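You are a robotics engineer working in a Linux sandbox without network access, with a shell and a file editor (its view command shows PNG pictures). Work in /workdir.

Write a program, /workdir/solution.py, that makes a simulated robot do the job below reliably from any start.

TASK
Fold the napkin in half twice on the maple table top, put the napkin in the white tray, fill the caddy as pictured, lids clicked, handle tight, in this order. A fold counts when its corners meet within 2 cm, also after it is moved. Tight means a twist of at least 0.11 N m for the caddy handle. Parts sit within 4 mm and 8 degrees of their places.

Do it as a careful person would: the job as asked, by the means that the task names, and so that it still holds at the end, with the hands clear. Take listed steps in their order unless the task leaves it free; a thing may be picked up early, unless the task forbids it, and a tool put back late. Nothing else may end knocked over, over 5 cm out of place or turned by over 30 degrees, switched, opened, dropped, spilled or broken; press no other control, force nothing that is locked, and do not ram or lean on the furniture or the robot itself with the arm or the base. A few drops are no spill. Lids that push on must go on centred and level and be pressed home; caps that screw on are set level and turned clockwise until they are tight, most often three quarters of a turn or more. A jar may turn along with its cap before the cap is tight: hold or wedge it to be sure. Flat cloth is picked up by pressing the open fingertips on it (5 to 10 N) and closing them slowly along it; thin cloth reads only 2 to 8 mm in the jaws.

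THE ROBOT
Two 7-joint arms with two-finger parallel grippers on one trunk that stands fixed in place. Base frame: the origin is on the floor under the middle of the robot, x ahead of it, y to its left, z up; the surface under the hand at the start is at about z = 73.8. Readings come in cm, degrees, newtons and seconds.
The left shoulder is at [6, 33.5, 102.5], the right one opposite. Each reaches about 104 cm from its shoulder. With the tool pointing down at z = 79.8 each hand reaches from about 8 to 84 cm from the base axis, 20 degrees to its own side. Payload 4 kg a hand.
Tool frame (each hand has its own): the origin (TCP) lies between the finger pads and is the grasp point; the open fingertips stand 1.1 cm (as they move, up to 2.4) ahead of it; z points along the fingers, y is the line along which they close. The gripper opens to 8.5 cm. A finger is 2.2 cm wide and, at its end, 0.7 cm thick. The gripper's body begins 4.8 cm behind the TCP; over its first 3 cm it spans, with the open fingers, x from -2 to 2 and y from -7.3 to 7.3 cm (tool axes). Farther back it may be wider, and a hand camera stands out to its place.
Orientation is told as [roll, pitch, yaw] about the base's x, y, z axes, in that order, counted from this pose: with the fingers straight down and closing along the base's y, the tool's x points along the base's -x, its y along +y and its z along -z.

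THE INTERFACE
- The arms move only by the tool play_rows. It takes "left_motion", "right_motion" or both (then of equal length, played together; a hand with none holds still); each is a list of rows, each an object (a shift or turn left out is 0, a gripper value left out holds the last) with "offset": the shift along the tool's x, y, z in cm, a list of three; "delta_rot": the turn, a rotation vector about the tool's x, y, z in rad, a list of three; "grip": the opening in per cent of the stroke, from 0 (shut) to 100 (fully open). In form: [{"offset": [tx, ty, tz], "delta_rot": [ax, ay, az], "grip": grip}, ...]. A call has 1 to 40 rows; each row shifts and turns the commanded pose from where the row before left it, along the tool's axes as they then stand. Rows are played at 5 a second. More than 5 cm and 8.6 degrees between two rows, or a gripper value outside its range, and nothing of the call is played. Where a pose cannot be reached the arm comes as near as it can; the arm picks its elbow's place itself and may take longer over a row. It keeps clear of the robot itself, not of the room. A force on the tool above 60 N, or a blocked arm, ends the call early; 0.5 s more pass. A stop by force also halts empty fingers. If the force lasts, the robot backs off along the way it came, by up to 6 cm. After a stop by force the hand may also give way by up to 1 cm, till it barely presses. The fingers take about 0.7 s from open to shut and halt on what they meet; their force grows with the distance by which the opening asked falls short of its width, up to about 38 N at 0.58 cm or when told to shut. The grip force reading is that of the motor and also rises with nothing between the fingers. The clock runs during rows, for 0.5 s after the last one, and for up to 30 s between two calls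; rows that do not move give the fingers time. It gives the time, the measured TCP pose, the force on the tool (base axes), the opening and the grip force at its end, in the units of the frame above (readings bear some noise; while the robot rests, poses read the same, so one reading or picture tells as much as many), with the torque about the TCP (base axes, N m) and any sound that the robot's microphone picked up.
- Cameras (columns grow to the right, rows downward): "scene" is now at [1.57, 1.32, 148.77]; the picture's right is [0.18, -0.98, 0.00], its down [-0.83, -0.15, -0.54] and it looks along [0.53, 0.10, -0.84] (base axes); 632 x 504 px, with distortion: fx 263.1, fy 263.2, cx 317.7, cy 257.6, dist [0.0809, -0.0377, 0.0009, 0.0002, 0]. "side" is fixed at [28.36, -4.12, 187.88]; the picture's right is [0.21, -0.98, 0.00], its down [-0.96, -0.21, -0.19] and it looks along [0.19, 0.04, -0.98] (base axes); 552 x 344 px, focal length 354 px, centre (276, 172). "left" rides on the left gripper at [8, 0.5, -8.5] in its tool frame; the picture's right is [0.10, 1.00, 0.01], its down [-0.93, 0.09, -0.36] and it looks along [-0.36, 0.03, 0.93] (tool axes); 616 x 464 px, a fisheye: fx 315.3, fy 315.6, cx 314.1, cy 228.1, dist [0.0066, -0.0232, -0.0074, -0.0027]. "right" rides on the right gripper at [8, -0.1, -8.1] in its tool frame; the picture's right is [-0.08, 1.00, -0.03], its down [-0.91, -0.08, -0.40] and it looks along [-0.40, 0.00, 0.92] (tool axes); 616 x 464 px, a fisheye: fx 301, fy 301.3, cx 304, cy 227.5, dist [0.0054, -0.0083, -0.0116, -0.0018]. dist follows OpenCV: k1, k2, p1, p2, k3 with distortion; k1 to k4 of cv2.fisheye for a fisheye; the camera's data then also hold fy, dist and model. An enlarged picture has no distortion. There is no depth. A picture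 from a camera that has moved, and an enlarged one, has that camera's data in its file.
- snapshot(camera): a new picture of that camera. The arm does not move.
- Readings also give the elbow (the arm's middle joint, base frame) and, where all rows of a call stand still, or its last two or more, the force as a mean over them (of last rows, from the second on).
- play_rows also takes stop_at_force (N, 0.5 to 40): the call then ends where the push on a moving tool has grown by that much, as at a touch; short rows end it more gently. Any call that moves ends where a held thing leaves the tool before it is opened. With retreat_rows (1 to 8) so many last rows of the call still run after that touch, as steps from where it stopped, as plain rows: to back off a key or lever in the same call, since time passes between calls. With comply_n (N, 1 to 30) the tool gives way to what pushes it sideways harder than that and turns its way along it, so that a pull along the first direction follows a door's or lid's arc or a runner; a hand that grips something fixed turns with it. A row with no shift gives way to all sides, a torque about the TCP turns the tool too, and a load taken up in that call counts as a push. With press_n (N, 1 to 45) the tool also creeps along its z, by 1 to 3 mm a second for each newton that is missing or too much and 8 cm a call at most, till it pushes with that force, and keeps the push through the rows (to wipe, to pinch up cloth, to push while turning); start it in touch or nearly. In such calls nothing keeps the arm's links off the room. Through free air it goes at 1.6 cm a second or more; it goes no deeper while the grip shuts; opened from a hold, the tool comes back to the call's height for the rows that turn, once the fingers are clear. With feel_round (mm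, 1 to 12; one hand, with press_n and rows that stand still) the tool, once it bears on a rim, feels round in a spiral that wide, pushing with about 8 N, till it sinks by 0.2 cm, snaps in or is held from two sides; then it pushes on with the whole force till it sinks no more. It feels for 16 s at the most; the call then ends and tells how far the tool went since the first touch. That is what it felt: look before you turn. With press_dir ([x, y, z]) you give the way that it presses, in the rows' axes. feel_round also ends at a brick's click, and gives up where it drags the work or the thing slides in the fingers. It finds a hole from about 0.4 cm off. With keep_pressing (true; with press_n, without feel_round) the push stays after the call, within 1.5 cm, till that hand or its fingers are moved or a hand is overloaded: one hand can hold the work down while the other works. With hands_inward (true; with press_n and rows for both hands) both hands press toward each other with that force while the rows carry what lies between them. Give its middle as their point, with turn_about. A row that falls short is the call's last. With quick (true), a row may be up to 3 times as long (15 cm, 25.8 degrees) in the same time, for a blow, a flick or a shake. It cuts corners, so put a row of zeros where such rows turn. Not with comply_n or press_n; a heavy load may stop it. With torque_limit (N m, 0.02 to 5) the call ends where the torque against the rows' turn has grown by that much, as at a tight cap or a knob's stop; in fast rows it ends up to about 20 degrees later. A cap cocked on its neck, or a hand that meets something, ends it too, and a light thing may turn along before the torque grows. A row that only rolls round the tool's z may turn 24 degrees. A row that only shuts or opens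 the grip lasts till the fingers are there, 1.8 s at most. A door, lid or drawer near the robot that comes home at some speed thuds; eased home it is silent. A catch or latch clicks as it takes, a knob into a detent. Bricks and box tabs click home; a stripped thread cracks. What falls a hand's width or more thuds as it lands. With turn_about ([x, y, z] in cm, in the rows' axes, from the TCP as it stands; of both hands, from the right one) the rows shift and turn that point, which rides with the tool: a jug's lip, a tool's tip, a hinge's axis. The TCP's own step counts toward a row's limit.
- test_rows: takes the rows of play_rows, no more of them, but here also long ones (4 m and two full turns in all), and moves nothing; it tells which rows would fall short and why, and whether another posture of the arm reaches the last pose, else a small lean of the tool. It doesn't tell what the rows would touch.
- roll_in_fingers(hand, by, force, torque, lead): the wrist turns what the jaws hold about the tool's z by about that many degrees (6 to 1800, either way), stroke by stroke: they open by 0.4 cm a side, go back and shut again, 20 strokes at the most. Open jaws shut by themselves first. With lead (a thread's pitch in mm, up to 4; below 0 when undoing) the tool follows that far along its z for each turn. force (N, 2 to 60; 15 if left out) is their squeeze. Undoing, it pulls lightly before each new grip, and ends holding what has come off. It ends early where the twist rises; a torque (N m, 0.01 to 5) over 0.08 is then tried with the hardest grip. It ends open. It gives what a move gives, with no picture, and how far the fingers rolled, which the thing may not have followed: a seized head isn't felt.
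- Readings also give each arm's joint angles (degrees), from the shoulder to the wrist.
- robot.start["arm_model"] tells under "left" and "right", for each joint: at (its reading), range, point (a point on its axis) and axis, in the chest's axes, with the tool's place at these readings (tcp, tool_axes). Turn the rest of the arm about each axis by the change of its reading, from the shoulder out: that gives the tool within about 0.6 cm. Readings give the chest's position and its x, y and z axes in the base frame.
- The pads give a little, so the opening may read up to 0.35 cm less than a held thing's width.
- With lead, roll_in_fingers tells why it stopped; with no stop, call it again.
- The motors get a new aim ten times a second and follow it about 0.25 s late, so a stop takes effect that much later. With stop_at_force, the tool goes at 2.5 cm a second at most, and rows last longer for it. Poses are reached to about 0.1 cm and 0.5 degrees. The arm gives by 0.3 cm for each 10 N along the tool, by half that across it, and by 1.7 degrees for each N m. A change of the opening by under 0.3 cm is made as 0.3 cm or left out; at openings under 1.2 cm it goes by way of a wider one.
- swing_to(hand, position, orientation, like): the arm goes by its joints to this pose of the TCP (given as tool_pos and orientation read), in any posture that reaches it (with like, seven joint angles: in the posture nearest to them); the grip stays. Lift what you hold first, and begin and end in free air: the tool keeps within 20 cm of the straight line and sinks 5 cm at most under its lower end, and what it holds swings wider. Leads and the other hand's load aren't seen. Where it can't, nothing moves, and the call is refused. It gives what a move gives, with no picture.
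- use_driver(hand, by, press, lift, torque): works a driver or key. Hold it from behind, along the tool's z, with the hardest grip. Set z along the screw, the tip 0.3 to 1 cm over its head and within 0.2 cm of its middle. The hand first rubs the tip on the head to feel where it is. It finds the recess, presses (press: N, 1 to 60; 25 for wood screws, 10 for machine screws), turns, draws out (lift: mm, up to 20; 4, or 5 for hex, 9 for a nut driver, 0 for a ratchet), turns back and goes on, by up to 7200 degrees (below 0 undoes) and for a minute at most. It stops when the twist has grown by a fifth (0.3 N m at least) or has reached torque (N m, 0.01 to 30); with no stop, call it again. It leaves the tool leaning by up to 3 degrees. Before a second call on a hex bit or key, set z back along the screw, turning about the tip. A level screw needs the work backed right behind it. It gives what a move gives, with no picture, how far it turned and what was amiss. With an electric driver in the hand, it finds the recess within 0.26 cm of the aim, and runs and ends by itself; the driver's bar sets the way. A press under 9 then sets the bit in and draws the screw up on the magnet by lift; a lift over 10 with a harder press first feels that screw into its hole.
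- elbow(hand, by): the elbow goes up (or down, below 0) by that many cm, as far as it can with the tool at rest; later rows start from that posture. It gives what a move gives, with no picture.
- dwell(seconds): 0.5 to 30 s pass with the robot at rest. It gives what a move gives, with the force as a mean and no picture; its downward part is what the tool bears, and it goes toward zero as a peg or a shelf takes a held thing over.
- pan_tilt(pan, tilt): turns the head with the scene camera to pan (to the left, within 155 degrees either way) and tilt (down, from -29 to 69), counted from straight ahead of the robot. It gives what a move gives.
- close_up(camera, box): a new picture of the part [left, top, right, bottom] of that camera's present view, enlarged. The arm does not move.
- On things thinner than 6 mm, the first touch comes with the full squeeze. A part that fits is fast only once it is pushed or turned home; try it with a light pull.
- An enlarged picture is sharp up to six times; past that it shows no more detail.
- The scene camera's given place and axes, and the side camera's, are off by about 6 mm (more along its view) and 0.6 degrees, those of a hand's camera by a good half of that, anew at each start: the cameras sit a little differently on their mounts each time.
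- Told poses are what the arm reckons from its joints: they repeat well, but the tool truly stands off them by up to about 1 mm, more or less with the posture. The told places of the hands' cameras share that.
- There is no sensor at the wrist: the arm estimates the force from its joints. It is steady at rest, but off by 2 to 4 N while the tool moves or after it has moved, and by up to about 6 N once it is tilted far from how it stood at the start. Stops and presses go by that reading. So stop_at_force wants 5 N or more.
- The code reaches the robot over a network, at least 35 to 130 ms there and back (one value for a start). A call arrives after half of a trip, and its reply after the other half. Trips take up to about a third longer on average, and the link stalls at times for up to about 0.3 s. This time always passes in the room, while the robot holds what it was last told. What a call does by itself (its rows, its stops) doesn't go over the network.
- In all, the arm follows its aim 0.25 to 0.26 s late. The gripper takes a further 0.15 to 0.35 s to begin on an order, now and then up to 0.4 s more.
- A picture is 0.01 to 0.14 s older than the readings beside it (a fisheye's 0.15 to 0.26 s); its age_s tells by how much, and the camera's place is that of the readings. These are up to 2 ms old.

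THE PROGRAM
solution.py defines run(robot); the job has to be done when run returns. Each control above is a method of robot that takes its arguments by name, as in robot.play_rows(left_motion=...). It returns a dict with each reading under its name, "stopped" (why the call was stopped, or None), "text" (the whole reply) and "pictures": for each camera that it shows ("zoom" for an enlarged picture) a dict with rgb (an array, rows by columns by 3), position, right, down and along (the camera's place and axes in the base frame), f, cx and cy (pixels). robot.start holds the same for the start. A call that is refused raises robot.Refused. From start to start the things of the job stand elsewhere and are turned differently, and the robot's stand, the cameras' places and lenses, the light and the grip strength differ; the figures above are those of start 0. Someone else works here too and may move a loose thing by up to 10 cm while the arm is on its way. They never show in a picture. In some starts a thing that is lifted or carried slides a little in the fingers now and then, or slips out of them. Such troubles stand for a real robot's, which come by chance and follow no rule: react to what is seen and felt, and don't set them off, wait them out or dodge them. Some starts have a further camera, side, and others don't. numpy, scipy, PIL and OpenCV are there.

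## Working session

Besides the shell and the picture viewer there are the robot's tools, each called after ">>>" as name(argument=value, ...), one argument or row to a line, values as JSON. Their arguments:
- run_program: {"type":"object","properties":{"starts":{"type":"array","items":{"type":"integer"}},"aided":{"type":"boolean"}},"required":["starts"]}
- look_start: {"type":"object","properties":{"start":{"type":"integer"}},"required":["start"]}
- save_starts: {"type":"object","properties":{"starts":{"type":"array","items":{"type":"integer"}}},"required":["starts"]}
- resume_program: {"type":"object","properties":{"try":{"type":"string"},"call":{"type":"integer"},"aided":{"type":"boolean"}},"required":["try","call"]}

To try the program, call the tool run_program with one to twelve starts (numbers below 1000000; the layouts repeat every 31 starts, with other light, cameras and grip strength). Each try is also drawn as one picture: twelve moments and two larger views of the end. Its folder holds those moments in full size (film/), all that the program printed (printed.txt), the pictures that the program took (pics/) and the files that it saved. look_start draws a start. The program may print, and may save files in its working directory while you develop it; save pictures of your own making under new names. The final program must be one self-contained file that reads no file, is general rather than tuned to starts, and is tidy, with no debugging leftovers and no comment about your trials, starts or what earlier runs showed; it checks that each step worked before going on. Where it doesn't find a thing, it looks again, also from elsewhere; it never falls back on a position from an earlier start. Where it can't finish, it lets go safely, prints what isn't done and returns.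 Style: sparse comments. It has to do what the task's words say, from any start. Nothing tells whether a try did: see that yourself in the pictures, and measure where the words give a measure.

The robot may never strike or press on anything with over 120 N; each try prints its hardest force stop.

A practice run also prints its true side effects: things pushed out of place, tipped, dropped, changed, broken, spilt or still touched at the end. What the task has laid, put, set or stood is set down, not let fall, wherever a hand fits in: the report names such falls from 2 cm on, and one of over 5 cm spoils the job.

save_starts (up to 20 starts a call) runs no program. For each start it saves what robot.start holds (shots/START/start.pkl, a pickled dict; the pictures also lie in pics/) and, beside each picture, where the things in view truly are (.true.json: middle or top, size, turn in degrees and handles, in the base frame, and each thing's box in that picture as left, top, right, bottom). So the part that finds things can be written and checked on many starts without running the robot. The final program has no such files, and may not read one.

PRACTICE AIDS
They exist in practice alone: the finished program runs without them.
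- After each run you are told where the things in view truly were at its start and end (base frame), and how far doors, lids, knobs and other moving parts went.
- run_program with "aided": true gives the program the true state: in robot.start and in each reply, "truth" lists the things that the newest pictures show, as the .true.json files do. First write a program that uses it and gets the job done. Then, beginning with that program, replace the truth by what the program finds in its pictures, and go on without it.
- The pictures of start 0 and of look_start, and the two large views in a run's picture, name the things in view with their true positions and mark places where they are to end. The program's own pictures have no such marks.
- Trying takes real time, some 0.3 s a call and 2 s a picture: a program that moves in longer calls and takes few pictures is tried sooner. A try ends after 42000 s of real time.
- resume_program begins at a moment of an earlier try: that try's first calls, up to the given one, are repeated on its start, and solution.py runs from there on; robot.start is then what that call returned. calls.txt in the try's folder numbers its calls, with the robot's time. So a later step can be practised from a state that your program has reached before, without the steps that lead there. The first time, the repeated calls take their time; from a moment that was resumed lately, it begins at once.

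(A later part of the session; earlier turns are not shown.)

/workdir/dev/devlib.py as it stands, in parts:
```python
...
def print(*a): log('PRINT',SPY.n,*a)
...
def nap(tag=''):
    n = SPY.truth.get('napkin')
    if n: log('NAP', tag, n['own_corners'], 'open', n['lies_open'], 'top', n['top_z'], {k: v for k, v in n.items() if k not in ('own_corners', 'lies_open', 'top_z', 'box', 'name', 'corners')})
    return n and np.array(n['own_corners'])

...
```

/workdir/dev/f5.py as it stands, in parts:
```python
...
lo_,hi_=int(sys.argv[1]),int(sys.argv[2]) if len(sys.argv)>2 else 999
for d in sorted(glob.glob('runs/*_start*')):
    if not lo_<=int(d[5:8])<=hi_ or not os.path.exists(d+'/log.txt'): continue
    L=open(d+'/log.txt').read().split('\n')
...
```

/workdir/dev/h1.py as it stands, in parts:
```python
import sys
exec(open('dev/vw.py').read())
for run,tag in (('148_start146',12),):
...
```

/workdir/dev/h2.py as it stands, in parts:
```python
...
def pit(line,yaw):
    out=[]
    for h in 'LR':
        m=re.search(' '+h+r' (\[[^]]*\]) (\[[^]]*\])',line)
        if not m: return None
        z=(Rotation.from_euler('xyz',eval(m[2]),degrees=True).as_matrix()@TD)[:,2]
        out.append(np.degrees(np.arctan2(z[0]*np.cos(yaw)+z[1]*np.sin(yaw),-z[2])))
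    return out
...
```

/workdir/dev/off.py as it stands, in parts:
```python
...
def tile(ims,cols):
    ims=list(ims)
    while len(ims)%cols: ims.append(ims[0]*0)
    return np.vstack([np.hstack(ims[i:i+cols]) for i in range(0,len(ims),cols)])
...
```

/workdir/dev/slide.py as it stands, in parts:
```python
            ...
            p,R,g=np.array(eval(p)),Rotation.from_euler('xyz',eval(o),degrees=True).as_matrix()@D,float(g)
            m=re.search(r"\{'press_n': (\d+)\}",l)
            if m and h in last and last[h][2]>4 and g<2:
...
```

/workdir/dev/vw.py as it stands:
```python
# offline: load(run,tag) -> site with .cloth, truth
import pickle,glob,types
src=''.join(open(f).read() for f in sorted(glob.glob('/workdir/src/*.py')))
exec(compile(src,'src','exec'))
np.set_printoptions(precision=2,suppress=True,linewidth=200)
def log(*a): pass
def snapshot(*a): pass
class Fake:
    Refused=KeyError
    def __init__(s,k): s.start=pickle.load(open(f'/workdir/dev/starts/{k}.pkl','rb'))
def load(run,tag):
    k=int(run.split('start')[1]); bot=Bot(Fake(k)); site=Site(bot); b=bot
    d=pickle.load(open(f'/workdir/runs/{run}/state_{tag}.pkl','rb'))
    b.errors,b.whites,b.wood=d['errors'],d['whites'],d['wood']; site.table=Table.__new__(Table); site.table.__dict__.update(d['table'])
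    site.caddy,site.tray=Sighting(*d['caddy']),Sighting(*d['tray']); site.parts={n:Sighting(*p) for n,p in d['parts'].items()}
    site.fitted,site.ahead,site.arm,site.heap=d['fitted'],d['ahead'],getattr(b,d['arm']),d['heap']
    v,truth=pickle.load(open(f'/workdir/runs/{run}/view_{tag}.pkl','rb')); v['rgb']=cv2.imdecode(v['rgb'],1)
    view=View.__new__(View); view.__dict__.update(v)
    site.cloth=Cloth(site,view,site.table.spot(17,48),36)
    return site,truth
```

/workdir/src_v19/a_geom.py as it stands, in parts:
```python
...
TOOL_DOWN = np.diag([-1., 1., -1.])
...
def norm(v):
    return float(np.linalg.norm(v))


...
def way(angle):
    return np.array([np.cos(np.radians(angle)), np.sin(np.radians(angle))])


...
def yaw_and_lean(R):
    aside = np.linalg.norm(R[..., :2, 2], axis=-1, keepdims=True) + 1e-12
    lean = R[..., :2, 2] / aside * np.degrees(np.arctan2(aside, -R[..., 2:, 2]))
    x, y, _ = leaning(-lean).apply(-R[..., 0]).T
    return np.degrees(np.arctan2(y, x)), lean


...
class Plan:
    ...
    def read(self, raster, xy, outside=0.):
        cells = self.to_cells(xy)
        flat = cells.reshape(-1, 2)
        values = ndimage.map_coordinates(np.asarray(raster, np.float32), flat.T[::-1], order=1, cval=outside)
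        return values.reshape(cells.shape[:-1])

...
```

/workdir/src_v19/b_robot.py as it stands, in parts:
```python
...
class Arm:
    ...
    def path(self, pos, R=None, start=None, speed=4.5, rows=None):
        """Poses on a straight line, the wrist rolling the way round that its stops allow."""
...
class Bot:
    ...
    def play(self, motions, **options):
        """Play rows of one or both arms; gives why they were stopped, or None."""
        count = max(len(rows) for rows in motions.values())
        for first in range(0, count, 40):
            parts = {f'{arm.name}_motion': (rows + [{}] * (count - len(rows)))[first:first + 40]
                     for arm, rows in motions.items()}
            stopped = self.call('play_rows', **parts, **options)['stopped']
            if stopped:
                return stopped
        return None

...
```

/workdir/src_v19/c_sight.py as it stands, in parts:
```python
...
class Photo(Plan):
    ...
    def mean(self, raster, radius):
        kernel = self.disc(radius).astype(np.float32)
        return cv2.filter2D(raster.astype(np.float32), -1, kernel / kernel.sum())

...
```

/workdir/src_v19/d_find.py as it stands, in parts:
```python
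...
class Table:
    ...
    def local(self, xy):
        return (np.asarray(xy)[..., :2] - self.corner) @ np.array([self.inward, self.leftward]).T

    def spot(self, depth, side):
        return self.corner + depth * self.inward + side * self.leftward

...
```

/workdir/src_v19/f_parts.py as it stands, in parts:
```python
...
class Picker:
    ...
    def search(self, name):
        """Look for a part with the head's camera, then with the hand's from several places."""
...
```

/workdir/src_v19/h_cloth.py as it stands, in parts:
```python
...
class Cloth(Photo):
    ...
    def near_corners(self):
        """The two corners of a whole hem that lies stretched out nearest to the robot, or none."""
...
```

```bash
cd /workdir && cat > dev/h3.py <<'E'
# free length per hand against where the pinch truly was
exec(open('dev/vw.py').read()); import re,os,sys
rows=[]
for d in sorted(glob.glob('runs/*_start*')):
    if int(d[5:8])<int(sys.argv[1]) or not os.path.exists(d+'/log.txt'): continue
    L=open(d+'/log.txt').read().split('\n')
    for i,l in enumerate(L):
        if not (l.startswith('lengths') and 'side' in l): continue
        try:
            j=max(k for k in range(i) if L[k].startswith('pinched')); pin=eval(L[j][L[j].index('['):])
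            tag=int(next(x for x in L[j::-1] if x.startswith('NAP ')).split()[1])
            tag2=int(next(x for x in L[i::-1] if x.startswith('NAP ')).split()[1])
            site,tr=load(d[5:],tag); _,tr2=pickle.load(open(f'{d}/view_{tag2}.pkl','rb'))
        except Exception as e: continue
        if not tr or len(pin)<2: continue
        tb=site.table; cs=site.cloth.near_corners()
        if not cs: continue
        press=next(x for x in L[j::-1] if 'press_n' in x); force=re.search(r"press_n': (\d+)",press)[1]
        last=next(x for x in L[i::-1] if 'play_rows' in x)
        own=np.array(tr['own_corners']); own2=np.array(tr2['own_corners']); out=[]
        for (name,xy,gap) in pin:
            xy=tb.spot(*xy); c=min(cs,key=lambda c:norm(c.xy-xy)); edge=int(c is cs[0]); toward=c.yaw+90*edge; side=2*edge-1
            k=np.linalg.norm(own[:,:2]-c.xy,axis=1).argmin(); fr=np.array([way(toward),-side*way(toward+90)])
            h=name[0].upper()
            def tip(line):
                m=re.search(' '+h+r' (\[[^]]*\]) (\[[^]]*\])',line); R=Rotation.from_euler('xyz',eval(m[2]),degrees=True).as_matrix()@TOOL_DOWN
                return np.array(eval(m[1]))+2.35*R[:,2],R,float(re.search(' '+h+r' .*? g([\d.]+)',line)[1])
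            t,R,_=tip(press); t2,R2,g2=tip(last)
            near=own2[tb.local(own2)[:,0].argsort()[:2]]; n=near[np.abs(tb.local(near)[:,1]-tb.local(t2)[1]).argmin()]
            ln=(t2-n)[:2]@tb.inward; lean=fr@yaw_and_lean(R)[1]
            out.append('%s len %.1f tip %.1f,%.1f err %4.1f,%4.1f cz %.1f lean %3d,%3d g %.2f>%.2f ear %.1f s %4.1f'%(h,ln,*(fr@(t-own[k])[:2]),*(fr@(c.xy-own[k,:2])),own[k,2]-tb.z,*lean,gap,g2,norm(own2[k]-t2),tb.local(own[k])[0]))
        print(d[5:].replace('_start','/').ljust(7),'%2d'%tag,force,' | '.join(out),flush=True)
E
timeout 560 python3 dev/h3.py 148 > dev/h3.txt 2>&1; cat dev/h3.txt
```

```text
148/125 25 15 L len 26.4 tip 5.9,1.2 err -0.0, 0.1 cz -0.0 lean   0,  0 g 0.51>0.20 ear 1.8 s  2.3 | R len 27.0 tip 6.0,0.9 err  0.0, 0.0 cz -0.0 lean   0,  0 g 0.51>0.20 ear 1.8 s  2.3
148/125 27 17 L len 26.4 tip 5.9,1.1 err  0.0,-0.1 cz -0.0 lean   0,  0 g 0.65>0.20 ear 1.9 s  3.2 | R len 27.0 tip 5.9,0.9 err -0.1,-0.1 cz 0.1 lean   0,  0 g 0.68>0.20 ear 1.7 s  2.8
148/126  6 15 L len 23.5 tip 6.1,0.9 err  0.1,-0.1 cz 0.1 lean   0,  0 g 0.20>0.20 ear 1.9 s  2.1 | R len 24.9 tip 5.8,0.7 err -0.2,-0.1 cz 0.1 lean   0,  0 g 0.20>0.20 ear 1.7 s  8.2
148/126  8 17 L len 24.4 tip 5.9,0.8 err -0.0,-0.3 cz 0.3 lean   0,  0 g 0.20>0.20 ear 2.7 s  6.6 | R len 26.2 tip 5.9,1.1 err -0.1, 0.0 cz 0.1 lean   0,  0 g 0.64>0.16 ear 1.8 s  5.1
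148/126 10 19 L len 24.3 tip 6.2,1.0 err  0.2,-0.1 cz 0.1 lean   0,  0 g 0.16>0.16 ear 3.2 s  5.5 | R len 26.3 tip 5.7,1.1 err -0.2, 0.1 cz 0.1 lean   0,  0 g 0.60>0.20 ear 1.9 s  3.5
148/126 20 15 L len 26.6 tip 6.2,1.0 err  0.3, 0.0 cz 0.1 lean   0,  0 g 0.64>0.20 ear 1.8 s  2.4 | R len 26.4 tip 6.0,0.9 err -0.0, 0.0 cz 0.1 lean   0,  0 g 0.68>0.20 ear 1.9 s  7.8
148/128  7 15 L len 25.2 tip 5.9,0.7 err  0.0,-0.1 cz 0.2 lean   0,  0 g 0.53>0.17 ear 2.0 s  2.8 | R len 27.3 tip 5.7,0.7 err -0.1,-0.3 cz -0.0 lean   0,  0 g 0.59>0.17 ear 1.9 s  1.9
148/128  9 17 L len 25.9 tip 6.0,1.1 err  0.0, 0.1 cz -0.0 lean   0,  0 g 0.20>0.20 ear 2.0 s  4.8 | R len 26.8 tip 5.9,0.9 err  0.1,-0.0 cz 0.1 lean   0,  0 g 0.56>0.20 ear 1.8 s  2.7
148/129 16 15 L len 26.0 tip 5.5,0.6 err -0.4,-0.3 cz 0.6 lean   0, -4 g 0.20>0.20 ear 1.6 s  3.5 | R len 26.3 tip 5.7,0.7 err -0.2,-0.1 cz 0.1 lean   0,  0 g 0.59>0.16 ear 1.5 s  2.3
148/131  6 15 L len 26.7 tip 6.1,0.9 err  0.2, 0.0 cz -0.0 lean   0,  0 g 0.60>0.20 ear 2.0 s  2.4 | R len 26.5 tip 5.7,0.4 err -0.1,-0.4 cz -0.0 lean   0,  0 g 0.64>0.20 ear 1.9 s  2.4
148/131  8 17 L len 26.6 tip 6.0,1.1 err  0.1, 0.2 cz -0.0 lean   0,  0 g 0.71>0.20 ear 2.0 s  3.2 | R len 26.5 tip 6.0,0.7 err  0.0,-0.4 cz 0.1 lean   0,  0 g 0.76>0.20 ear 2.0 s  3.4
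148/131 32 15 L len 26.1 tip 6.0,0.8 err -0.1,-0.0 cz -0.0 lean   0,  0 g 0.60>0.20 ear 1.9 s  3.0 | R len 26.3 tip 6.0,0.4 err  0.1,-0.5 cz -0.0 lean   0,  0 g 0.69>0.20 ear 1.8 s  1.3
148/134  7 15 L len 26.0 tip 6.3,1.2 err  0.2, 0.1 cz 0.0 lean   0,  0 g 0.48>0.20 ear 1.9 s  2.3 | R len 26.5 tip 5.8,0.7 err -0.1,-0.2 cz 0.2 lean   0,  0 g 0.48>0.20 ear 1.8 s  3.2
148/134 16 15 L len 26.0 tip 6.1,1.4 err  0.1, 0.2 cz 0.3 lean   0,  0 g 0.48>0.20 ear 2.0 s  2.2 | R len 25.6 tip 5.9,0.8 err -0.2,-0.1 cz 0.0 lean   0,  0 g 0.41>0.20 ear 1.9 s  4.7
148/135  6 15 L len 26.5 tip 6.1,0.9 err  0.2,-0.0 cz 0.0 lean   0,  0 g 0.20>0.20 ear 1.9 s  2.0 | R len 26.7 tip 5.5,0.8 err -0.4,-0.1 cz 0.0 lean   0,  0 g 0.36>0.20 ear 1.8 s  2.2
148/136  6 15 L len 26.4 tip 5.7,0.9 err -0.0, 0.2 cz -0.0 lean   0,  0 g 0.80>0.20 ear 2.2 s  3.7 | R len 26.2 tip 5.6,1.1 err -0.2, 0.1 cz -0.0 lean   0,  0 g 0.20>0.20 ear 1.8 s  1.8
148/138 22 15 L len 26.5 tip 6.2,1.0 err  0.0,-0.2 cz 0.6 lean   0,  0 g 0.59>0.19 ear 1.7 s  2.0 | R len 26.6 tip 6.0,1.1 err  0.1, 0.1 cz 0.0 lean   0,  0 g 0.73>0.19 ear 2.1 s  3.8
148/138 34 15 L len 26.5 tip 6.0,1.1 err  0.1,-0.1 cz 0.0 lean   0,  0 g 0.76>0.19 ear 1.8 s  2.3 | R len 26.6 tip 5.9,1.0 err -0.0,-0.0 cz 0.0 lean   0,  0 g 0.73>0.16 ear 2.2 s  4.5
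148/146 31 15 L len 26.7 tip 6.2,0.9 err  0.2, 0.2 cz 0.2 lean   0,-14 g 0.55>0.16 ear 2.2 s  1.9 | R len 22.7 tip 8.0,3.5 err  0.2, 0.0 cz -0.0 lean  25, 44 g 0.20>0.20 ear 4.2 s  4.5
148/146 39 15 L len 24.7 tip 6.2,0.6 err  0.3, 0.0 cz 0.3 lean   0,-14 g 0.20>0.20 ear 2.1 s  1.9 | R len 20.0 tip 7.5,2.5 err  0.2, 0.0 cz 0.3 lean  23, 33 g 0.51>0.20 ear 4.6 s  4.8
148/153 11 15 L len 26.5 tip 5.1,0.5 err -0.6,-0.3 cz 0.7 lean   0, -9 g 0.40>0.20 ear 1.9 s  3.0 | R len 26.3 tip 6.0,0.9 err  0.1,-0.2 cz 0.0 lean   0,  0 g 0.20>0.20 ear 1.6 s  4.1
149/146 21 15 L len 25.3 tip 6.2,0.5 err  0.3,-0.1 cz -0.0 lean   0,-14 g 0.20>0.20 ear 1.9 s  1.4 | R len 23.5 tip 6.2,2.0 err  0.1, 0.0 cz -0.0 lean   6, 25 g 0.20>0.20 ear 3.0 s  0.7
149/146 24 17 L len 25.4 tip 6.2,0.8 err  0.3, 0.1 cz -0.0 lean   0, -9 g 0.66>0.16 ear 2.0 s  4.2 | R len 19.0 tip 5.9,2.0 err -0.2,-0.1 cz -0.0 lean   5, 19 g 0.20>0.20 ear 2.4 s  0.9
150/146 21 15 L len 26.9 tip 6.0,0.5 err  0.3,-0.0 cz -0.0 lean   0,-20 g 0.20>0.20 ear 1.9 s  1.4 | R len 23.8 tip 6.0,2.2 err -0.1, 0.2 cz -0.0 lean   6, 24 g 0.16>0.16 ear 2.9 s  0.9
150/146 31 15 L len 27.3 tip 6.0,0.9 err  0.0, 0.1 cz -0.0 lean   1,-19 g 0.66>0.16 ear 2.4 s  2.3 | R len 24.6 tip 6.3,2.1 err  0.2, 0.3 cz -0.0 lean   6, 24 g 0.20>0.20 ear 2.9 s  0.5
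151/155  6 15 L len 26.5 tip 5.7,0.7 err -0.3,-0.3 cz 0.4 lean   0,  0 g 0.24>0.24 ear 1.7 s  2.6 | R len 26.5 tip 5.9,1.2 err  0.0, 0.1 cz 0.1 lean   0,  0 g 0.27>0.24 ear 2.0 s  2.0
151/158  6 15 L len 24.9 tip 6.1,0.8 err  0.1,-0.2 cz 0.1 lean   0,  0 g 0.32>0.19 ear 2.8 s  3.7 | R len 24.6 tip 6.2,1.3 err  0.2, 0.1 cz 0.0 lean   0,  0 g 0.26>0.26 ear 2.0 s  2.0
151/158  8 17 L len 24.7 tip 6.1,1.1 err  0.2,-0.0 cz 0.0 lean   0,  0 g 0.45>0.19 ear 3.4 s  4.9 | R len 26.3 tip 5.9,1.0 err  0.0, 0.1 cz 0.0 lean   0,  0 g 0.19>0.19 ear 1.9 s  5.2
151/158 10 19 L len 25.1 tip 6.0,1.1 err  0.1,-0.1 cz 0.1 lean   0,  0 g 0.38>0.19 ear 1.7 s  5.1 | R len 24.9 tip 6.2,1.3 err  0.1, 0.1 cz 0.0 lean   0,  0 g 0.77>0.26 ear 1.8 s  3.5
151/158 17 15 L len 23.9 tip 6.0,-0.2 err  0.2,-0.1 cz 0.0 lean   0,-40 g 0.16>0.16 ear 4.1 s 10.0 | R len 24.8 tip 5.6,1.5 err -0.2, 0.1 cz 0.4 lean   0, 15 g 0.16>0.19 ear 1.7 s  4.0
151/158 19 17 L len 24.0 tip 6.0,0.9 err  0.2,-0.1 cz 0.0 lean   0,  0 g 0.70>0.19 ear 1.8 s  5.7 | R len 25.9 tip 6.0,1.2 err  0.0, 0.2 cz 0.0 lean   0,  0 g 0.38>0.19 ear 2.0 s  5.3
151/158 21 19 L len 26.6 tip 6.0,1.1 err  0.3, 0.1 cz 0.0 lean   0,  0 g 0.45>0.19 ear 1.8 s  6.0 | R len 24.8 tip 6.1,1.0 err  0.3,-0.0 cz 0.4 lean   0,  0 g 0.19>0.19 ear 1.9 s  3.9
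151/158 29 15 L len 26.3 tip 6.2,0.8 err  0.3,-0.1 cz 0.0 lean   0,  0 g 0.29>0.26 ear 1.9 s  3.9 | R len 24.9 tip 6.1,1.0 err  0.3, 0.2 cz 0.6 lean   0,  0 g 0.99>0.99 ear 2.3 s  1.9
151/158 31 17 L len 26.4 tip 6.1,1.2 err  0.3,-0.0 cz 0.0 lean   0,  0 g 0.32>0.26 ear 1.9 s  3.6 | R len 26.1 tip 5.9,1.3 err  0.0, 0.2 cz 0.1 lean   0,  0 g 0.38>0.19 ear 2.1 s  5.0
151/158 40 15 L len 16.9 tip 6.0,0.3 err -0.1,-0.5 cz 0.0 lean  -2,-14 g 0.19>0.19 ear 1.8 s 23.3 | R len 25.2 tip 6.0,1.5 err  0.1, 0.2 cz 0.0 lean   0,  0 g 0.26>0.19 ear 2.1 s  5.6
151/158 42 17 L len 26.4 tip 6.2,0.3 err  0.2,-0.0 cz 0.0 lean   0,-24 g 0.64>0.19 ear 2.1 s 13.0 | R len 26.5 tip 5.9,0.9 err  0.1, 0.0 cz 0.0 lean   0,  0 g 0.45>0.19 ear 1.9 s  4.5
151/161  5 15 L len 23.7 tip 5.6,-0.0 err -0.4,-1.3 cz 1.1 lean   0,  0 g 0.36>0.20 ear 2.5 s  6.2 | R len 26.0 tip 5.9,1.1 err -0.1,-0.0 cz -0.0 lean   0,  0 g 0.20>0.16 ear 1.9 s  1.5
151/161  7 17 L len 24.9 tip 6.0,1.1 err  0.0, 0.1 cz -0.0 lean   0,  0 g 0.48>0.20 ear 1.9 s  6.6 | R len 26.5 tip 5.6,0.9 err -0.3,-0.2 cz -0.0 lean   0,  0 g 0.20>0.20 ear 1.8 s  3.7
151/161  9 19 L len 23.7 tip 5.7,-0.3 err -0.4,-1.2 cz 1.1 lean   0,  0 g 0.44>0.20 ear 2.5 s  5.0 | R len 26.2 tip 6.1,1.0 err  0.1,-0.1 cz 0.8 lean   0,  0 g 0.20>0.20 ear 2.0 s  3.3
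151/161 26 15 L len 25.8 tip 6.1,1.0 err  0.2,-0.3 cz 0.2 lean   0,  0 g 0.48>0.20 ear 1.9 s  2.6 | R len 24.6 tip 6.8,0.5 err  0.8,-0.6 cz 1.3 lean   0,  0 g 0.40>0.20 ear 3.2 s  2.7
151/161 35 15 L len 26.5 tip 5.7,1.0 err -0.2,-0.0 cz -0.0 lean   0,  0 g 0.48>0.16 ear 1.4 s  3.0 | R len 26.3 tip 5.9,0.9 err -0.1,-0.2 cz -0.0 lean   0,  0 g 0.24>0.24 ear 2.6 s  5.0
151/163  7 15 L len 26.4 tip 5.5,0.8 err -0.2,-0.0 cz 0.0 lean   0,  0 g 0.47>0.21 ear 1.8 s  2.8 | R len 26.6 tip 5.8,1.2 err -0.1, 0.1 cz 0.0 lean   0,  0 g 0.47>0.21 ear 2.0 s  2.2
151/164  6 15 L len 26.8 tip 6.4,0.8 err  0.4,-0.2 cz 0.0 lean   0,  0 g 0.53>0.15 ear 1.9 s  1.8 | R len 27.0 tip 5.7,0.9 err -0.3,-0.1 cz 0.1 lean   0,  0 g 0.71>0.20 ear 1.8 s  2.0
151/168 14 15 L len 26.2 tip 5.8,0.8 err  0.0,-0.2 cz 0.0 lean   0,  0 g 0.64>0.20 ear 1.8 s  2.7 | R len 26.5 tip 6.1,1.0 err  0.2, 0.1 cz 0.0 lean   0,  0 g 0.68>0.16 ear 2.1 s  2.3
151/168 29 15 L len 25.6 tip 6.0,1.1 err  0.1, 0.1 cz 0.0 lean   0,  0 g 0.20>0.20 ear 1.9 s  2.0 | R len 26.4 tip 6.1,0.8 err  0.2,-0.0 cz 0.0 lean   0,  0 g 0.20>0.20 ear 1.8 s 13.0
151/168 31 17 L len 24.6 tip 6.2,0.8 err  0.3,-0.2 cz 0.0 lean   0,  0 g 0.20>0.20 ear 1.8 s  4.4 | R len 25.3 tip 5.7,1.1 err -0.1,-0.0 cz 0.0 lean   0,  0 g 0.16>0.16 ear 1.9 s  3.1
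151/168 33 19 L len 26.2 tip 6.2,0.9 err  0.3,-0.1 cz 0.1 lean   0,  0 g 0.72>0.20 ear 1.8 s  5.5 | R len 26.5 tip 5.9,1.1 err  0.1, 0.1 cz 0.0 lean   0,  0 g 0.76>0.20 ear 2.0 s  4.5
151/168 42 15 L len 26.4 tip 6.0,1.0 err  0.2, 0.0 cz 0.0 lean   0,  0 g 0.56>0.20 ear 1.8 s  4.9 | R len 26.5 tip 6.0,1.4 err  0.1, 0.1 cz 0.1 lean   0,  0 g 0.72>0.16 ear 2.0 s  2.4
151/170  5 15 L len 26.3 tip 5.9,1.1 err -0.1, 0.0 cz 0.1 lean   0,  0 g 0.38>0.19 ear 1.9 s  3.5 | R len 25.8 tip 6.1,0.5 err  0.2,-0.0 cz 0.1 lean   0,  0 g 0.19>0.19 ear 1.8 s 11.0
151/170 20 15 L len 26.4 tip 6.0,0.9 err  0.1, 0.1 cz 0.5 lean   0,  0 g 0.45>0.19 ear 1.8 s  2.4 | R len 25.8 tip 5.9,1.1 err -0.1, 0.0 cz 0.1 lean   0,  0 g 0.32>0.26 ear 1.8 s  2.3
151/170 32 15 L len 26.2 tip 5.9,1.3 err -0.2,-0.0 cz 0.1 lean   0,  0 g 0.35>0.19 ear 1.9 s  2.1 | R len 25.8 tip 5.9,1.0 err -0.2,-0.0 cz 0.1 lean   0,  0 g 0.19>0.19 ear 1.8 s  2.4
151/170 46 15 L len 25.9 tip 5.8,1.1 err -0.2,-0.0 cz 0.1 lean   0,  0 g 0.19>0.19 ear 1.9 s  3.1 | R len 25.3 tip 6.2,0.7 err  0.0,-0.0 cz 0.3 lean   0,  0 g 0.26>0.26 ear 1.6 s 11.9
151/171 13 15 L len 26.5 tip 5.9,1.2 err  0.1, 0.2 cz 0.0 lean   0,  0 g 0.48>0.19 ear 1.7 s  2.0 | R len 26.5 tip 5.7,0.7 err -0.2,-0.2 cz 0.0 lean   0,  0 g 0.51>0.19 ear 1.8 s  3.0
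151/171 22 15 L len 26.1 tip 5.9,1.4 err -0.1, 0.4 cz 0.1 lean   0,  0 g 0.24>0.24 ear 2.1 s  2.2 | R len 26.6 tip 5.8,0.7 err -0.1,-0.3 cz 0.0 lean   0,  0 g 0.64>0.19 ear 1.9 s  2.4
151/171 45 15 L len 25.6 tip 6.0,1.2 err  0.0, 0.2 cz 0.0 lean   0,  0 g 0.91>0.77 ear 2.2 s  2.6 | R len 26.9 tip 5.9,0.5 err -0.2,-0.4 cz 0.0 lean   0,  0 g 0.61>0.16 ear 1.9 s  2.4
151/171 47 17 L len 26.2 tip 5.9,1.2 err  0.1, 0.2 cz 0.0 lean   0,  0 g 0.56>0.19 ear 1.8 s  4.2 | R len 26.4 tip 5.9,1.0 err  0.0,-0.1 cz 0.0 lean   0,  0 g 0.67>0.19 ear 1.9 s  2.8
151/172  7 15 L len 26.5 tip 6.1,1.1 err  0.3, 0.1 cz 0.0 lean   0,  0 g 0.48>0.20 ear 2.1 s  2.7 | R len 26.3 tip 5.7,1.2 err -0.2,-0.0 cz 0.1 lean   0,  0 g 0.44>0.20 ear 1.9 s  2.7
151/174 11 15 L len 24.3 tip 6.4,0.5 err  0.2,-0.5 cz 1.1 lean   0,  0 g 0.15>0.15 ear 3.3 s  4.1 | R len 26.0 tip 6.0,1.2 err  0.1, 0.1 cz -0.0 lean   0,  0 g 0.49>0.19 ear 2.0 s  1.4
151/174 13 17 L len 24.0 tip 6.6,0.8 err  0.5,-0.1 cz -0.0 lean   0,  0 g 0.49>0.19 ear 3.3 s  5.1 | R len 26.5 tip 6.2,1.3 err  0.2, 0.2 cz 0.1 lean   0,  0 g 0.19>0.19 ear 2.0 s  3.5
151/174 15 19 L len 23.5 tip 6.4,0.2 err  0.3,-0.2 cz 0.7 lean   0,-19 g 0.15>0.15 ear 3.4 s  5.5 | R len 26.1 tip 6.0,1.5 err  0.1, 0.3 cz -0.0 lean   0,  0 g 0.42>0.19 ear 2.1 s  3.0
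151/174 30 15 L len 23.9 tip 6.4,1.1 err  0.3, 0.0 cz 0.2 lean   0,  0 g 0.27>0.23 ear 3.4 s  2.9 | R len 23.6 tip 6.4,1.0 err  0.3,-0.1 cz -0.0 lean   0,  0 g 0.68>0.19 ear 2.3 s  1.6
151/174 32 17 L len 24.1 tip 6.3,1.1 err  0.3, 0.1 cz 0.1 lean   0,  0 g 0.19>0.19 ear 3.3 s  5.6 | R len 26.0 tip 6.2,1.2 err  0.2, 0.1 cz -0.0 lean   0,  0 g 0.42>0.19 ear 2.0 s  6.3
151/174 34 19 L len 24.4 tip 6.3,1.0 err  0.2,-0.0 cz -0.0 lean   0,  0 g 0.19>0.19 ear 3.1 s  5.4 | R len 25.4 tip 6.7,0.9 err  0.7,-0.3 cz 1.1 lean   0,  0 g 0.46>0.19 ear 3.6 s  3.4
151/174 54 15 L len 23.2 tip 6.4,0.7 err  0.3,-0.3 cz 0.4 lean   0,  0 g 0.23>0.23 ear 2.1 s  2.6 | R len 23.4 tip 6.7,1.2 err  0.3,-0.1 cz 1.2 lean   0,  0 g 0.30>0.19 ear 3.1 s  1.8
151/174 56 17 L len 23.8 tip 6.5,1.1 err  0.4, 0.1 cz -0.0 lean   0,  0 g 0.34>0.19 ear 2.0 s  6.4 | R len 24.4 tip 6.7,0.9 err  0.6,-0.2 cz 0.2 lean   0,  0 g 0.30>0.19 ear 2.8 s  6.1
151/177 15 15 L len 25.2 tip 5.8,0.6 err -0.0,-0.0 cz 0.1 lean   0,-15 g 0.20>0.20 ear 1.7 s  2.1 | R len 23.0 tip 6.5,2.3 err  0.1,-0.0 cz 0.1 lean   6, 25 g 0.29>0.23 ear 2.4 s  0.7
151/177 18 17 L len 22.9 tip 5.7,0.7 err  0.0, 0.1 cz 0.8 lean   0,-14 g 0.20>0.20 ear 1.7 s  4.4 | R len 23.8 tip 6.1,2.0 err  0.1, 0.0 cz 0.1 lean   5, 19 g 0.17>0.17 ear 2.7 s  0.4
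151/177 21 19 L len 26.5 tip 5.7,0.6 err  0.1, 0.1 cz 0.1 lean   0,  0 g 0.64>0.20 ear 1.8 s  6.5 | R len 21.7 tip 6.2,2.1 err -0.3,-0.1 cz 0.1 lean   5, 19 g 0.20>0.20 ear 2.3 s  0.7
151/177 30 15 L len 24.7 tip 5.9,0.6 err  0.2, 0.0 cz 0.9 lean   0,-14 g 0.67>0.20 ear 1.6 s  1.4 | R len 21.8 tip 6.6,1.9 err  0.2,-0.2 cz 0.2 lean   7, 24 g 0.20>0.20 ear 2.9 s  0.6
151/177 33 17 L len 26.5 tip 5.7,0.8 err -0.1, 0.1 cz 0.3 lean   0,-14 g 0.20>0.20 ear 1.9 s  4.4 | R len 25.6 tip 6.6,1.9 err -0.1,-0.5 cz 0.9 lean   7, 24 g 0.17>0.17 ear 2.9 s  0.8
151/177 36 19 L len 24.6 tip 5.9,0.5 err  0.1,-0.0 cz 0.7 lean   1,-25 g 0.20>0.20 ear 2.0 s  3.4 | R len 23.4 tip 6.1,1.9 err -0.1,-0.2 cz 0.5 lean   5, 20 g 0.23>0.20 ear 2.9 s  0.7
151/177 45 15 L len 25.7 tip 6.1,0.4 err  0.2,-0.2 cz 0.1 lean   0,-20 g 0.29>0.20 ear 1.8 s  1.8 | R len 21.5 tip 6.2,1.7 err  0.2,-0.2 cz 0.4 lean   5, 19 g 0.20>0.20 ear 1.9 s  0.5
151/177 48 17 L len 26.6 tip 6.0,0.7 err  0.1, 0.1 cz 0.1 lean   0,-14 g 0.72>0.17 ear 1.9 s  3.6 | R len 23.9 tip 6.5,1.8 err  0.1, 0.0 cz 0.1 lean   6, 19 g 0.61>0.20 ear 3.0 s  0.3
151/185  6 15 L len 27.0 tip 5.7,0.6 err -0.0, 0.3 cz 0.0 lean   0,-25 g 0.20>0.16 ear 2.1 s  2.3 | R len 24.4 tip 5.9,1.3 err -0.3,-0.0 cz 0.0 lean   0, 15 g 0.24>0.24 ear 1.8 s  2.3
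```

```bash
cd /workdir && cat > dev/h4.py <<'E'
import re,numpy as np
R=[]
for l in open('dev/h3.txt'):
    for m in re.finditer(r'len ([\d.]+) tip ([-\d.]+),([-\d.]+) err .*? cz ([-\d.]+) lean +([-\d]+), *([-\d]+)',l): R.append([float(x) for x in m.groups()])
R=np.array(R); ok=(np.abs(R[:,5])<12)&(R[:,3]<0.9)
for lo,hi in ((5,5.65),(5.65,5.85),(5.85,5.95),(5.95,6.05),(6.05,6.15),(6.15,6.25),(6.25,7)):
    v=R[ok&(R[:,1]>lo)&(R[:,1]<hi),0]; print(lo,hi,len(v),(v<25.6).mean().round(2),np.sort(v).round(1).tolist()[:8])
E
python3 dev/h4.py
cat > dev/f6.py <<'E'
import re,os,sys,glob,numpy as np
C=lambda l:np.array([[float(v) for v in m] for m in re.findall(r'(-?[\d.]+),(-?[\d.]+),(-?[\d.]+)',l)])
Q=[]
for d in sorted(glob.glob('runs/*_start*')):
    if int(d[5:8]) not in (120,122,138,139,141,148,151) or not os.path.exists(d+'/log.txt'): continue
    L=open(d+'/log.txt').read().split('\n')
    for i,l in enumerate(L):
        if not l.startswith('  over'): continue
        try:
            back=lambda s:next(x for x in L[i::-1] if x.startswith(s))
            tip0,*c0=C(back('  taken')); c0=np.array(c0); post=C(next(x for x in L[i:] if x.startswith('NAP ')))
        except StopIteration: continue
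        if len(post)<4: continue
        mv=np.linalg.norm(c0-tip0,axis=1)<8
        if mv.sum()!=2: continue
        u=(c0[~mv].mean(0)-c0[mv].mean(0))[:2]; u/=np.linalg.norm(u); v=np.array([u[1],-u[0]]); v*=np.sign(v[0])
        q=np.c_[(post[:,:2]-post[~mv,:2].mean(0))@np.array([u,v]).T,post[:,2]]
        a,b=(q[m][np.argsort(q[m][:,2])] for m in (~mv,mv)); Q.append(np.vstack([a,b]))
Q=np.array(Q); sp=lambda Q:np.linalg.norm(Q[:,:,None]-Q[:,None],axis=3).max((1,2)); Q=Q[sp(Q)<4]
def show(t,Q): s=sp(Q); print(t.ljust(26),len(s),np.percentile(s,[25,50,75,90]).round(2),'>1.8: %.2f >2: %.2f'%((s>1.8).mean(),(s>2).mean()))
show('as is',Q); land=Q[:,2:,:2].mean(1); print(land.mean(0),land.std(0))
Z=Q.copy(); Z[...,2]*=0.3; show('flat',Z)
rng=np.random.default_rng(0)
for sa,sc in ((0.65,0.65),(0.65,0.4),(0.4,0.4),(0.3,0.3),(0,0)):
    Z=np.tile(Q,(50,1,1)); Z[:,2:,:2]+=(rng.normal(size=(len(Z),2))*[sa,sc]-np.tile(land,(50,1)))[:,None]; show(f'land {sa},{sc}',Z)
E
python3 dev/f6.py
```

```text
5 5.65 6 0.0 [26.0, 26.2, 26.4, 26.5, 26.5, 26.7]
5.65 5.85 18 0.11 [24.9, 25.3, 25.9, 26.2, 26.3, 26.3, 26.3, 26.4]
5.85 5.95 25 0.08 [24.4, 25.2, 25.6, 25.8, 25.8, 26.0, 26.1, 26.1]
5.95 6.05 23 0.17 [24.0, 24.9, 25.1, 25.2, 25.6, 25.6, 25.9, 25.9]
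6.05 6.15 15 0.33 [23.5, 24.7, 24.8, 24.9, 24.9, 25.8, 25.8, 26.0]
6.15 6.25 12 0.5 [24.3, 24.6, 24.6, 24.9, 25.3, 25.4, 26.0, 26.2]
6.25 7 10 0.8 [23.2, 23.6, 23.8, 23.9, 24.0, 24.1, 24.4, 24.4]
as is                      49 [1.14 1.45 1.84 2.08] >1.8: 0.27 >2: 0.14
[-0.05394324 -0.24690704] [0.6231195  0.61676588]
flat                       49 [1.03 1.34 1.66 1.96] >1.8: 0.20 >2: 0.10
land 0.65,0.65             2450 [1.14 1.44 1.79 2.07] >1.8: 0.24 >2: 0.12
land 0.65,0.4              2450 [1.05 1.34 1.68 1.93] >1.8: 0.19 >2: 0.08
land 0.4,0.4               2450 [0.94 1.2  1.52 1.84] >1.8: 0.12 >2: 0.03
land 0.3,0.3               2450 [0.85 1.1  1.44 1.84] >1.8: 0.11 >2: 0.02
land 0,0                   2450 [0.71 1.05 1.35 1.84] >1.8: 0.10 >2: 0.02
```

```bash
cd /workdir && python3 dev/f4.py 138 | cut -c1-200; grep -n "^ARCH" src_v1[3-9]/i_napkin.py; sed -n '/def turn_over/,/^class Tower/p;/def release/,/^class Turner/p' src_v14/i_napkin.py
```

```text
run   hand| seen corner,target err(acr) | before mv | taken tip mv | pulled mv lo | over tip mv lo yaw | after mv lo
138/12  R | -0.3 |  0.4 z-1.2 |  0.5 -0.1 |  1.2  0.8 |  0.7  0.3  0.7 | -0.1  0.8    along: seen  0.6 pulled lo -0.2 over -3.2 -2.7 -0.0 after -0.3  0.5
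138/6   L | -0.1 |  0.2 z-0.4 |  0.8  0.4 |  1.6  0.6 |  1.0 -0.5  0.5 | -0.8  0.4    along: seen  0.7 pulled lo -0.4 over -3.0 -1.5 -0.4 after  0.6 -0.4
139/0   L |  0.0 |  0.1 z-0.4 |  1.0  0.2 |  0.7  0.8 |  2.2  0.8  0.7 |  1.0  0.6    along: seen  0.5 pulled lo -0.0 over -3.3 -2.2  0.4 after  0.7  0.7
139/1   R | -0.3 |  0.1 z-0.2 |  0.5  0.8 |  2.1  0.3 |  1.3  1.0  0.2 |  0.8  0.1    along: seen  0.3 pulled lo -0.2 over -3.5 -2.3 -0.3 after  0.4 -0.3
139/13  L | -0.1 |  0.5 z-0.9 |  0.7  0.6 |  1.7  0.8 |  1.6  0.9  0.8 |  1.2  0.7    along: seen  0.5 pulled lo -0.2 over -3.4 -2.2 -0.2 after  0.2 -0.2
139/15  R | -0.5 |  0.4 z-1.1 |  0.8  0.1 |  1.3  0.6 |  1.6  0.9  0.4 |  0.8  0.2    along: seen  0.3 pulled lo -0.4 over -3.5 -3.0 -0.2 after -0.2 -0.2
139/17  R | -0.2 |  0.2 z-0.7 |  0.7  0.1 |  0.7  0.5 |  1.7  0.7  0.5 |  0.9  0.5    along: seen  0.5 pulled lo -0.2 over -3.3 -2.1 -0.0 after  0.8  0.1
139/25  L | -0.2 |  0.4 z-0.7 |  0.9  0.4 |  1.5  0.5 |  1.5  0.5  0.6 |  0.5  0.6    along: seen  0.6 pulled lo -0.1 over -3.2 -2.6  0.0 after  0.1  0.2
139/3   R | -0.1 |  0.2 z-1.2 |  0.8  0.0 |  1.2  0.4 |  1.5  0.4  0.8 |  1.5  0.4    along: seen  0.4 pulled lo -0.4 over -3.4 -2.1 -0.1 after  0.6 -0.2
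139/6   L | -0.2 |  0.4 z-0.7 |  0.7  0.4 |  1.6  0.9 |  1.4  0.5  0.8 |  0.5  0.7    along: seen  0.4 pulled lo -0.3 over -3.4 -2.3 -0.5 after  0.2 -0.2
141/0   L | -0.1 |  0.5 z-1.0 |  0.9  0.3 |  1.0  0.7 |  1.7  0.5  1.4 |  1.3  0.3    along: seen  0.9 pulled lo -0.3 over -3.3 -2.2  0.0 after  0.2 -0.2
141/12  R |  0.0 |  0.5 z-1.1 |  1.2  0.7 |  1.9  0.7 |  1.6  0.5  0.8 |  1.6  0.7    along: seen  0.6 pulled lo -0.4 over -3.4 -2.9 -0.9 after -5.0 -0.8
141/15  R | -0.1 |  0.3 z-0.3 |  0.4  0.3 |  1.4  1.1 |  0.7 -0.1  0.9 | -0.8  0.7    along: seen  0.3 pulled lo -0.5 over -3.5 -2.9 -0.7 after -0.7 -0.9
141/18  R | -0.2 |  0.3 z-0.2 |  0.7  0.4 |  1.5  0.8 |  1.1  0.0  0.6 | -0.5  0.4    along: seen  0.5 pulled lo -0.3 over -3.5 -2.8 -0.5 after  0.1 -0.5
141/19  L | -0.2 |  0.6 z-0.2 |  0.5  0.8 |  1.8  0.5 |  0.7  0.6  0.5 |  0.6  0.3    along: seen  0.6 pulled lo -0.1 over -3.4 -2.6 -0.1 after -0.1  0.1
141/23  L | -0.8 | -0.2 z-1.6 |  0.4 -0.8 | -0.3  0.8 |  1.1 -0.4  0.8 | -0.4  0.7    along: seen  0.7 pulled lo -0.2 over -3.2 -2.6  0.1 after  0.3  0.4
141/25  L | -0.6 |  0.2 z-1.2 |  0.5 -0.0 |  1.2  0.4 |  0.9  0.1  0.5 | -0.0  0.2    along: seen  0.5 pulled lo -0.4 over -3.5 -3.1  0.1 after -0.2  0.3
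141/26  L | -0.4 |  0.2 z-0.4 |  0.4  0.5 |  1.6  0.7 |  0.5  0.1  0.8 | -0.0  0.6    along: seen  0.3 pulled lo -0.4 over -3.6 -3.1 -0.3 after -0.1  0.1
141/5   R | -0.6 | -0.2 z-0.9 |  0.3 -0.4 |  0.5  1.0 |  1.1 -0.3  0.7 |  1.3  0.8    along: seen  0.5 pulled lo -0.2 over -3.5 -2.4 -0.9 after -7.0 -0.7
141/8   R | -0.1 |  0.4 z-0.6 |  0.8  0.4 |  1.2  0.7 |  1.4  0.9  0.6 |  1.0  0.6    along: seen  0.3 pulled lo -0.1 over -3.7 -2.4  0.2 after  0.0  0.3
142/27  L |  0.0 |  1.0 z-1.4 |  0.8  0.4 |  1.5  0.5 |  1.6  0.7  0.5 |  1.4  0.5    along: seen  0.9 pulled lo -0.0 over -6.1 -5.0 -0.1 after -0.2 -0.1
143/28  R | -0.1 |  0.5 z-0.9 |  0.6  0.4 |  1.4  0.7 |  1.0  0.2  0.7 |  0.9  0.7    along: seen  0.6 pulled lo -0.3 over -6.6 -5.7 -0.3 after -0.8 -0.3
144/27  L |  0.0 |  1.0 z-1.4 |  0.9  0.5 |  1.5  0.9 |  1.1  0.3  0.8 |  1.2  0.8    along: seen  0.9 pulled lo -0.1 over -6.3 -5.1 -0.1 after -0.4 -0.1
145/28  R | -0.2 |  0.4 z-0.9 |  0.5  0.2 |  1.4  0.6 |  0.8  0.0  0.6 |  0.2  0.6    along: seen  0.6 pulled lo -0.3 over -6.5 -5.7 -0.3 after -1.2 -0.3
146/27  L |  0.0 |  1.0 z-1.4 |  0.8  0.4 |  1.6  1.8 |  1.3  0.7  1.8 |  3.0  1.8    along: seen  0.9 pulled lo -0.5 over -4.7 -3.8 -0.3 after  0.4 -0.3
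147/28  R | -0.2 |  0.4 z-0.9 |  0.5  0.3 |  1.3  0.7 |  1.1  0.3  0.7 |  0.4  0.6    along: seen  0.6 pulled lo -0.3 over -4.9 -4.2 -0.3 after -0.5 -0.3
148/125 R | -0.4 |  0.5 z-0.8 |  0.6  0.4 |  1.5  0.6 |  1.0  0.3  0.6 |  0.6  0.5    along: seen  0.5 pulled lo -0.3 over -6.1 -4.7 -0.3 after -0.7 -0.2
148/126 R | -0.2 |  0.1 z-0.1 |  0.7  0.2 |  1.3  0.7 |  1.1  0.4  0.7 | -0.0  0.7    along: seen  0.4 pulled lo -0.5 over -6.2 -4.7 -0.5 after -0.4 -0.5
148/128 R | -0.0 |  0.3 z-0.7 |  0.7  0.2 |  1.1  0.7 |  1.2 -0.0  0.7 |  0.3  0.6    along: seen  0.4 pulled lo -0.4 over -6.3 -4.9 -0.4 after -0.5 -0.4
148/129 R | -0.9 | -0.7 z-0.8 | -0.2 -0.6 |  0.2  0.7 |  0.3 -0.6  0.7 |  0.5  0.6    along: seen  0.5 pulled lo -0.2 over -6.1 -5.1 -0.2 after -0.6 -0.0
148/131 L | -0.2 |  0.5 z-1.4 |  1.0  0.2 |  1.2  0.6 |  1.5  0.2  0.5 |  2.1  0.5    along: seen  0.8 pulled lo -0.4 over -5.6 -4.3 -0.7 after -8.8 -0.7
148/131 L | -0.1 |  0.4 z-0.2 |  1.0  0.6 |  1.8  0.9 |  1.3  0.4  0.9 |  0.4  0.7    along: seen  0.6 pulled lo  0.2 over -5.9 -4.4  0.1 after -0.4  0.1
148/134 L | -0.4 |  0.3 z-0.8 |  0.9  0.2 |  1.4  0.6 |  1.2  0.2  0.6 |  0.6  0.5    along: seen  0.6 pulled lo -0.4 over -5.9 -5.2 -0.4 after -0.7 -0.3
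148/135 R | -0.3 |  0.4 z-0.9 |  0.6  0.4 |  1.5  0.8 |  1.0 -0.0  0.8 | -0.2  0.8    along: seen  0.4 pulled lo -0.3 over -6.3 -4.8 -0.3 after -0.1 -0.3
148/136 R | -0.4 |  0.2 z-1.3 |  0.7  0.1 |  1.2  0.6 |  1.0  0.1  0.7 |  0.4  0.6    along: seen  0.3 pulled lo -0.2 over -6.3 -5.6 -0.1 after -1.0 -0.1
148/138 L | -0.3 |  0.2 z-0.7 |  0.6  0.1 |  1.2  0.9 |  1.0 -0.1  0.9 | -0.1  0.8    along: seen  0.5 pulled lo -0.3 over -6.2 -5.2 -0.3 after  0.0 -0.2
148/138 L | -0.5 | -0.0 z-0.5 |  0.1  0.1 |  1.1  0.4 |  0.3 -0.3  0.4 |  0.3  0.4    along: seen  0.4 pulled lo -0.3 over -6.2 -5.2 -0.3 after -0.8 -0.3
151/155 L | -0.1 |  0.6 z-0.7 |  1.0  0.5 |  1.3  0.6 |  1.4  0.3  0.6 |  0.0  0.6    along: seen  0.5 pulled lo -0.3 over -6.0 -5.0 -0.3 after -0.2 -0.3
151/158 R |  0.1 |  0.2 z-0.3 |  0.9  0.2 |  1.5  0.6 |  1.3  0.3  0.7 |  3.0  0.7    along: seen  0.6 pulled lo -0.4 over -5.9 -4.4 -0.1 after -8.4 -0.1
151/161 L | -0.9 |  0.1 z-1.6 |  0.4 -0.1 |  0.9  0.4 |  0.7 -0.4  0.4 |  0.0  0.4    along: seen  0.4 pulled lo -0.2 over -6.3 -5.4 -0.1 after -1.0 -0.1
151/163 R | -0.1 |  0.4 z-1.2 |  0.8  0.3 |  1.0  0.5 |  1.5  0.2  0.5 |  0.9  0.4    along: seen  0.4 pulled lo -0.2 over -6.1 -5.0 -0.2 after -0.2 -0.2
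151/164 L | -0.5 | -0.0 z-0.8 |  0.4 -0.2 |  0.4  0.5 |  1.2 -0.2  0.5 |  0.6  0.4    along: seen  0.2 pulled lo -0.3 over -6.4 -5.2 -0.3 after -0.7 -0.3
151/168 L | -0.0 |  0.3 z-1.0 |  0.7  0.4 |  1.6  1.1 |  1.1 -0.2  1.1 | -0.5  1.0    along: seen  0.2 pulled lo -0.3 over -6.4 -5.0 -0.2 after -1.5 -0.1
151/170 R | -0.6 |  0.1 z-0.9 |  0.4 -0.1 |  1.1  0.6 |  0.7 -0.5  0.6 |  0.3  0.4    along: seen  0.4 pulled lo -0.2 over -6.1 -5.2 -0.3 after  0.7 -0.2
151/170 R | -0.1 |  0.4 z-0.8 |  0.7  0.3 |  1.4  0.3 |  1.0  0.2  0.3 | -0.1  0.2    along: seen  0.5 pulled lo -0.3 over -6.1 -5.2 -0.4 after -5.2 -0.4
151/170 R | -0.1 |  0.4 z-0.7 |  0.6  0.4 |  1.7  1.2 |  0.8 -0.1  1.2 |  0.2  1.1    along: seen  0.5 pulled lo -0.6 over -6.0 -5.0 -0.6 after  0.3 -0.5
151/170 R | -0.2 |  1.0 z-0.9 |  0.6  0.9 |  2.2  1.0 |  0.8  0.8  1.0 | -0.4  0.9    along: seen  1.0 pulled lo -0.0 over -5.6 -4.9 -0.1 after  0.3 -0.1
151/171 L | -0.2 |  0.6 z-1.1 |  0.8  0.4 |  1.5  1.2 |  0.9 -0.1  1.2 |  0.7  1.2    along: seen  0.7 pulled lo -0.1 over -5.8 -4.5 -0.1 after  1.2 -0.0
151/172 R |  0.0 |  0.6 z-0.9 |  1.0  0.5 |  1.6  0.4 |  1.3  0.4  0.4 | -0.1  0.4    along: seen  0.6 pulled lo -0.6 over -6.0 -4.8 -0.7 after  0.5 -0.6
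151/185 R | -0.5 |  0.1 z-0.4 |  0.4  0.2 |  1.2  0.9 |  0.7 -0.2  0.9 | -0.4  0.8    along: seen  0.4 pulled lo -0.4 over -9.2 -8.5 -0.2 after -1.2 -0.2
src_v13/i_napkin.py:7:ARCH = [(0.02, 4), (0.08, 7.3), (0.17, 10), (0.29, 11.8), (0.42, 12.5), (0.55, 12), (0.68, 9), (0.8, 5.8), (0.91, 3), (1, 1.4)]
src_v14/i_napkin.py:7:ARCH = [(0.02, 4), (0.08, 7.3), (0.17, 10), (0.29, 11.8), (0.42, 12.5), (0.55, 12), (0.68, 9), (0.8, 5.8), (0.91, 3), (1, 1.4)]
src_v15/i_napkin.py:7:ARCH = [(0.02, 3.8), (0.08, 6.8), (0.17, 9.3), (0.29, 11.2), (0.42, 12.2), (0.55, 12), (0.68, 10.4), (0.81, 7.8), (0.92, 4.8),
src_v16/i_napkin.py:7:ARCH = [(0.02, 3.8), (0.08, 6.8), (0.17, 9.3), (0.29, 11.2), (0.42, 12.2), (0.55, 12), (0.68, 10.4), (0.81, 7.8), (0.92, 4.8),
src_v17/i_napkin.py:7:ARCH = [(0.02, 3.8), (0.09, 6.8), (0.19, 9.3), (0.32, 11.2), (0.47, 12.2), (0.61, 12), (0.75, 10.4), (0.89, 7.8), (1, 5.2)]
src_v18/i_napkin.py:7:ARCH = [(0.02, 3.8), (0.09, 6.8), (0.19, 9.3), (0.32, 11.2), (0.47, 12.2), (0.61, 12), (0.75, 10.4), (0.89, 7.8), (1, 5.2)]
src_v19/i_napkin.py:7:ARCH = [(0.02, 3.8), (0.09, 6.8), (0.19, 9.3), (0.32, 11.2), (0.47, 12.2), (0.61, 12), (0.75, 10.4), (0.89, 7.8), (1, 5.2)]
    def release(self, arms):
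        """Draw the fingers off the cloth's end, which then falls forward."""
        self.draper.held = {}
        self.bot.play({arm: [{'grip': min(100, 15 + 12 * arm.gap)}] for arm in arms})
        tracks = {arm: arm.path(arm.within_reach(arm.pos - 4 * arm.axes[:, 2], arm.axes), rows=6) for arm in arms}
        self.bot.play({arm: arm.rows(track, np.linspace(2, 4.5, 6)) for arm, track in tracks.items()})
        self.bot.move_both({arm: (arm.within_reach(arm.pos + 6 * UP, arm.axes), None) for arm in arms})


class Turner(Overhang):
    def turn_over(self, target):
        arm, other = self.arm, self.arm.other
        self.take()
        bites = {arm: (-2.6, (arm.tip[:2] - self.corner) @ self.frame[1] - 0.1), other: (-2.6, STRIP_WIDTH - 0.8)}
        arm.shift(at(1.1 * self.frame[1], 0))
        try:
            pinch, goal = self.crease_hold()
            self.draper.pleat(self.draper.plan({other: pinch}, goal))
            target = self.drawn(target)
            self.draper.held = dict.fromkeys(self.bot.arms, TOOL_DOWN)
            self.draper.check_hold()
            self.carry({hand: target + bite @ self.frame for hand, bite in bites.items()})
            corners(self.site, 'over')  # DEV
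        finally:
            self.release([hand for hand in self.bot.arms if hand.gap < 2.5])


class Tower(Overhang):
```

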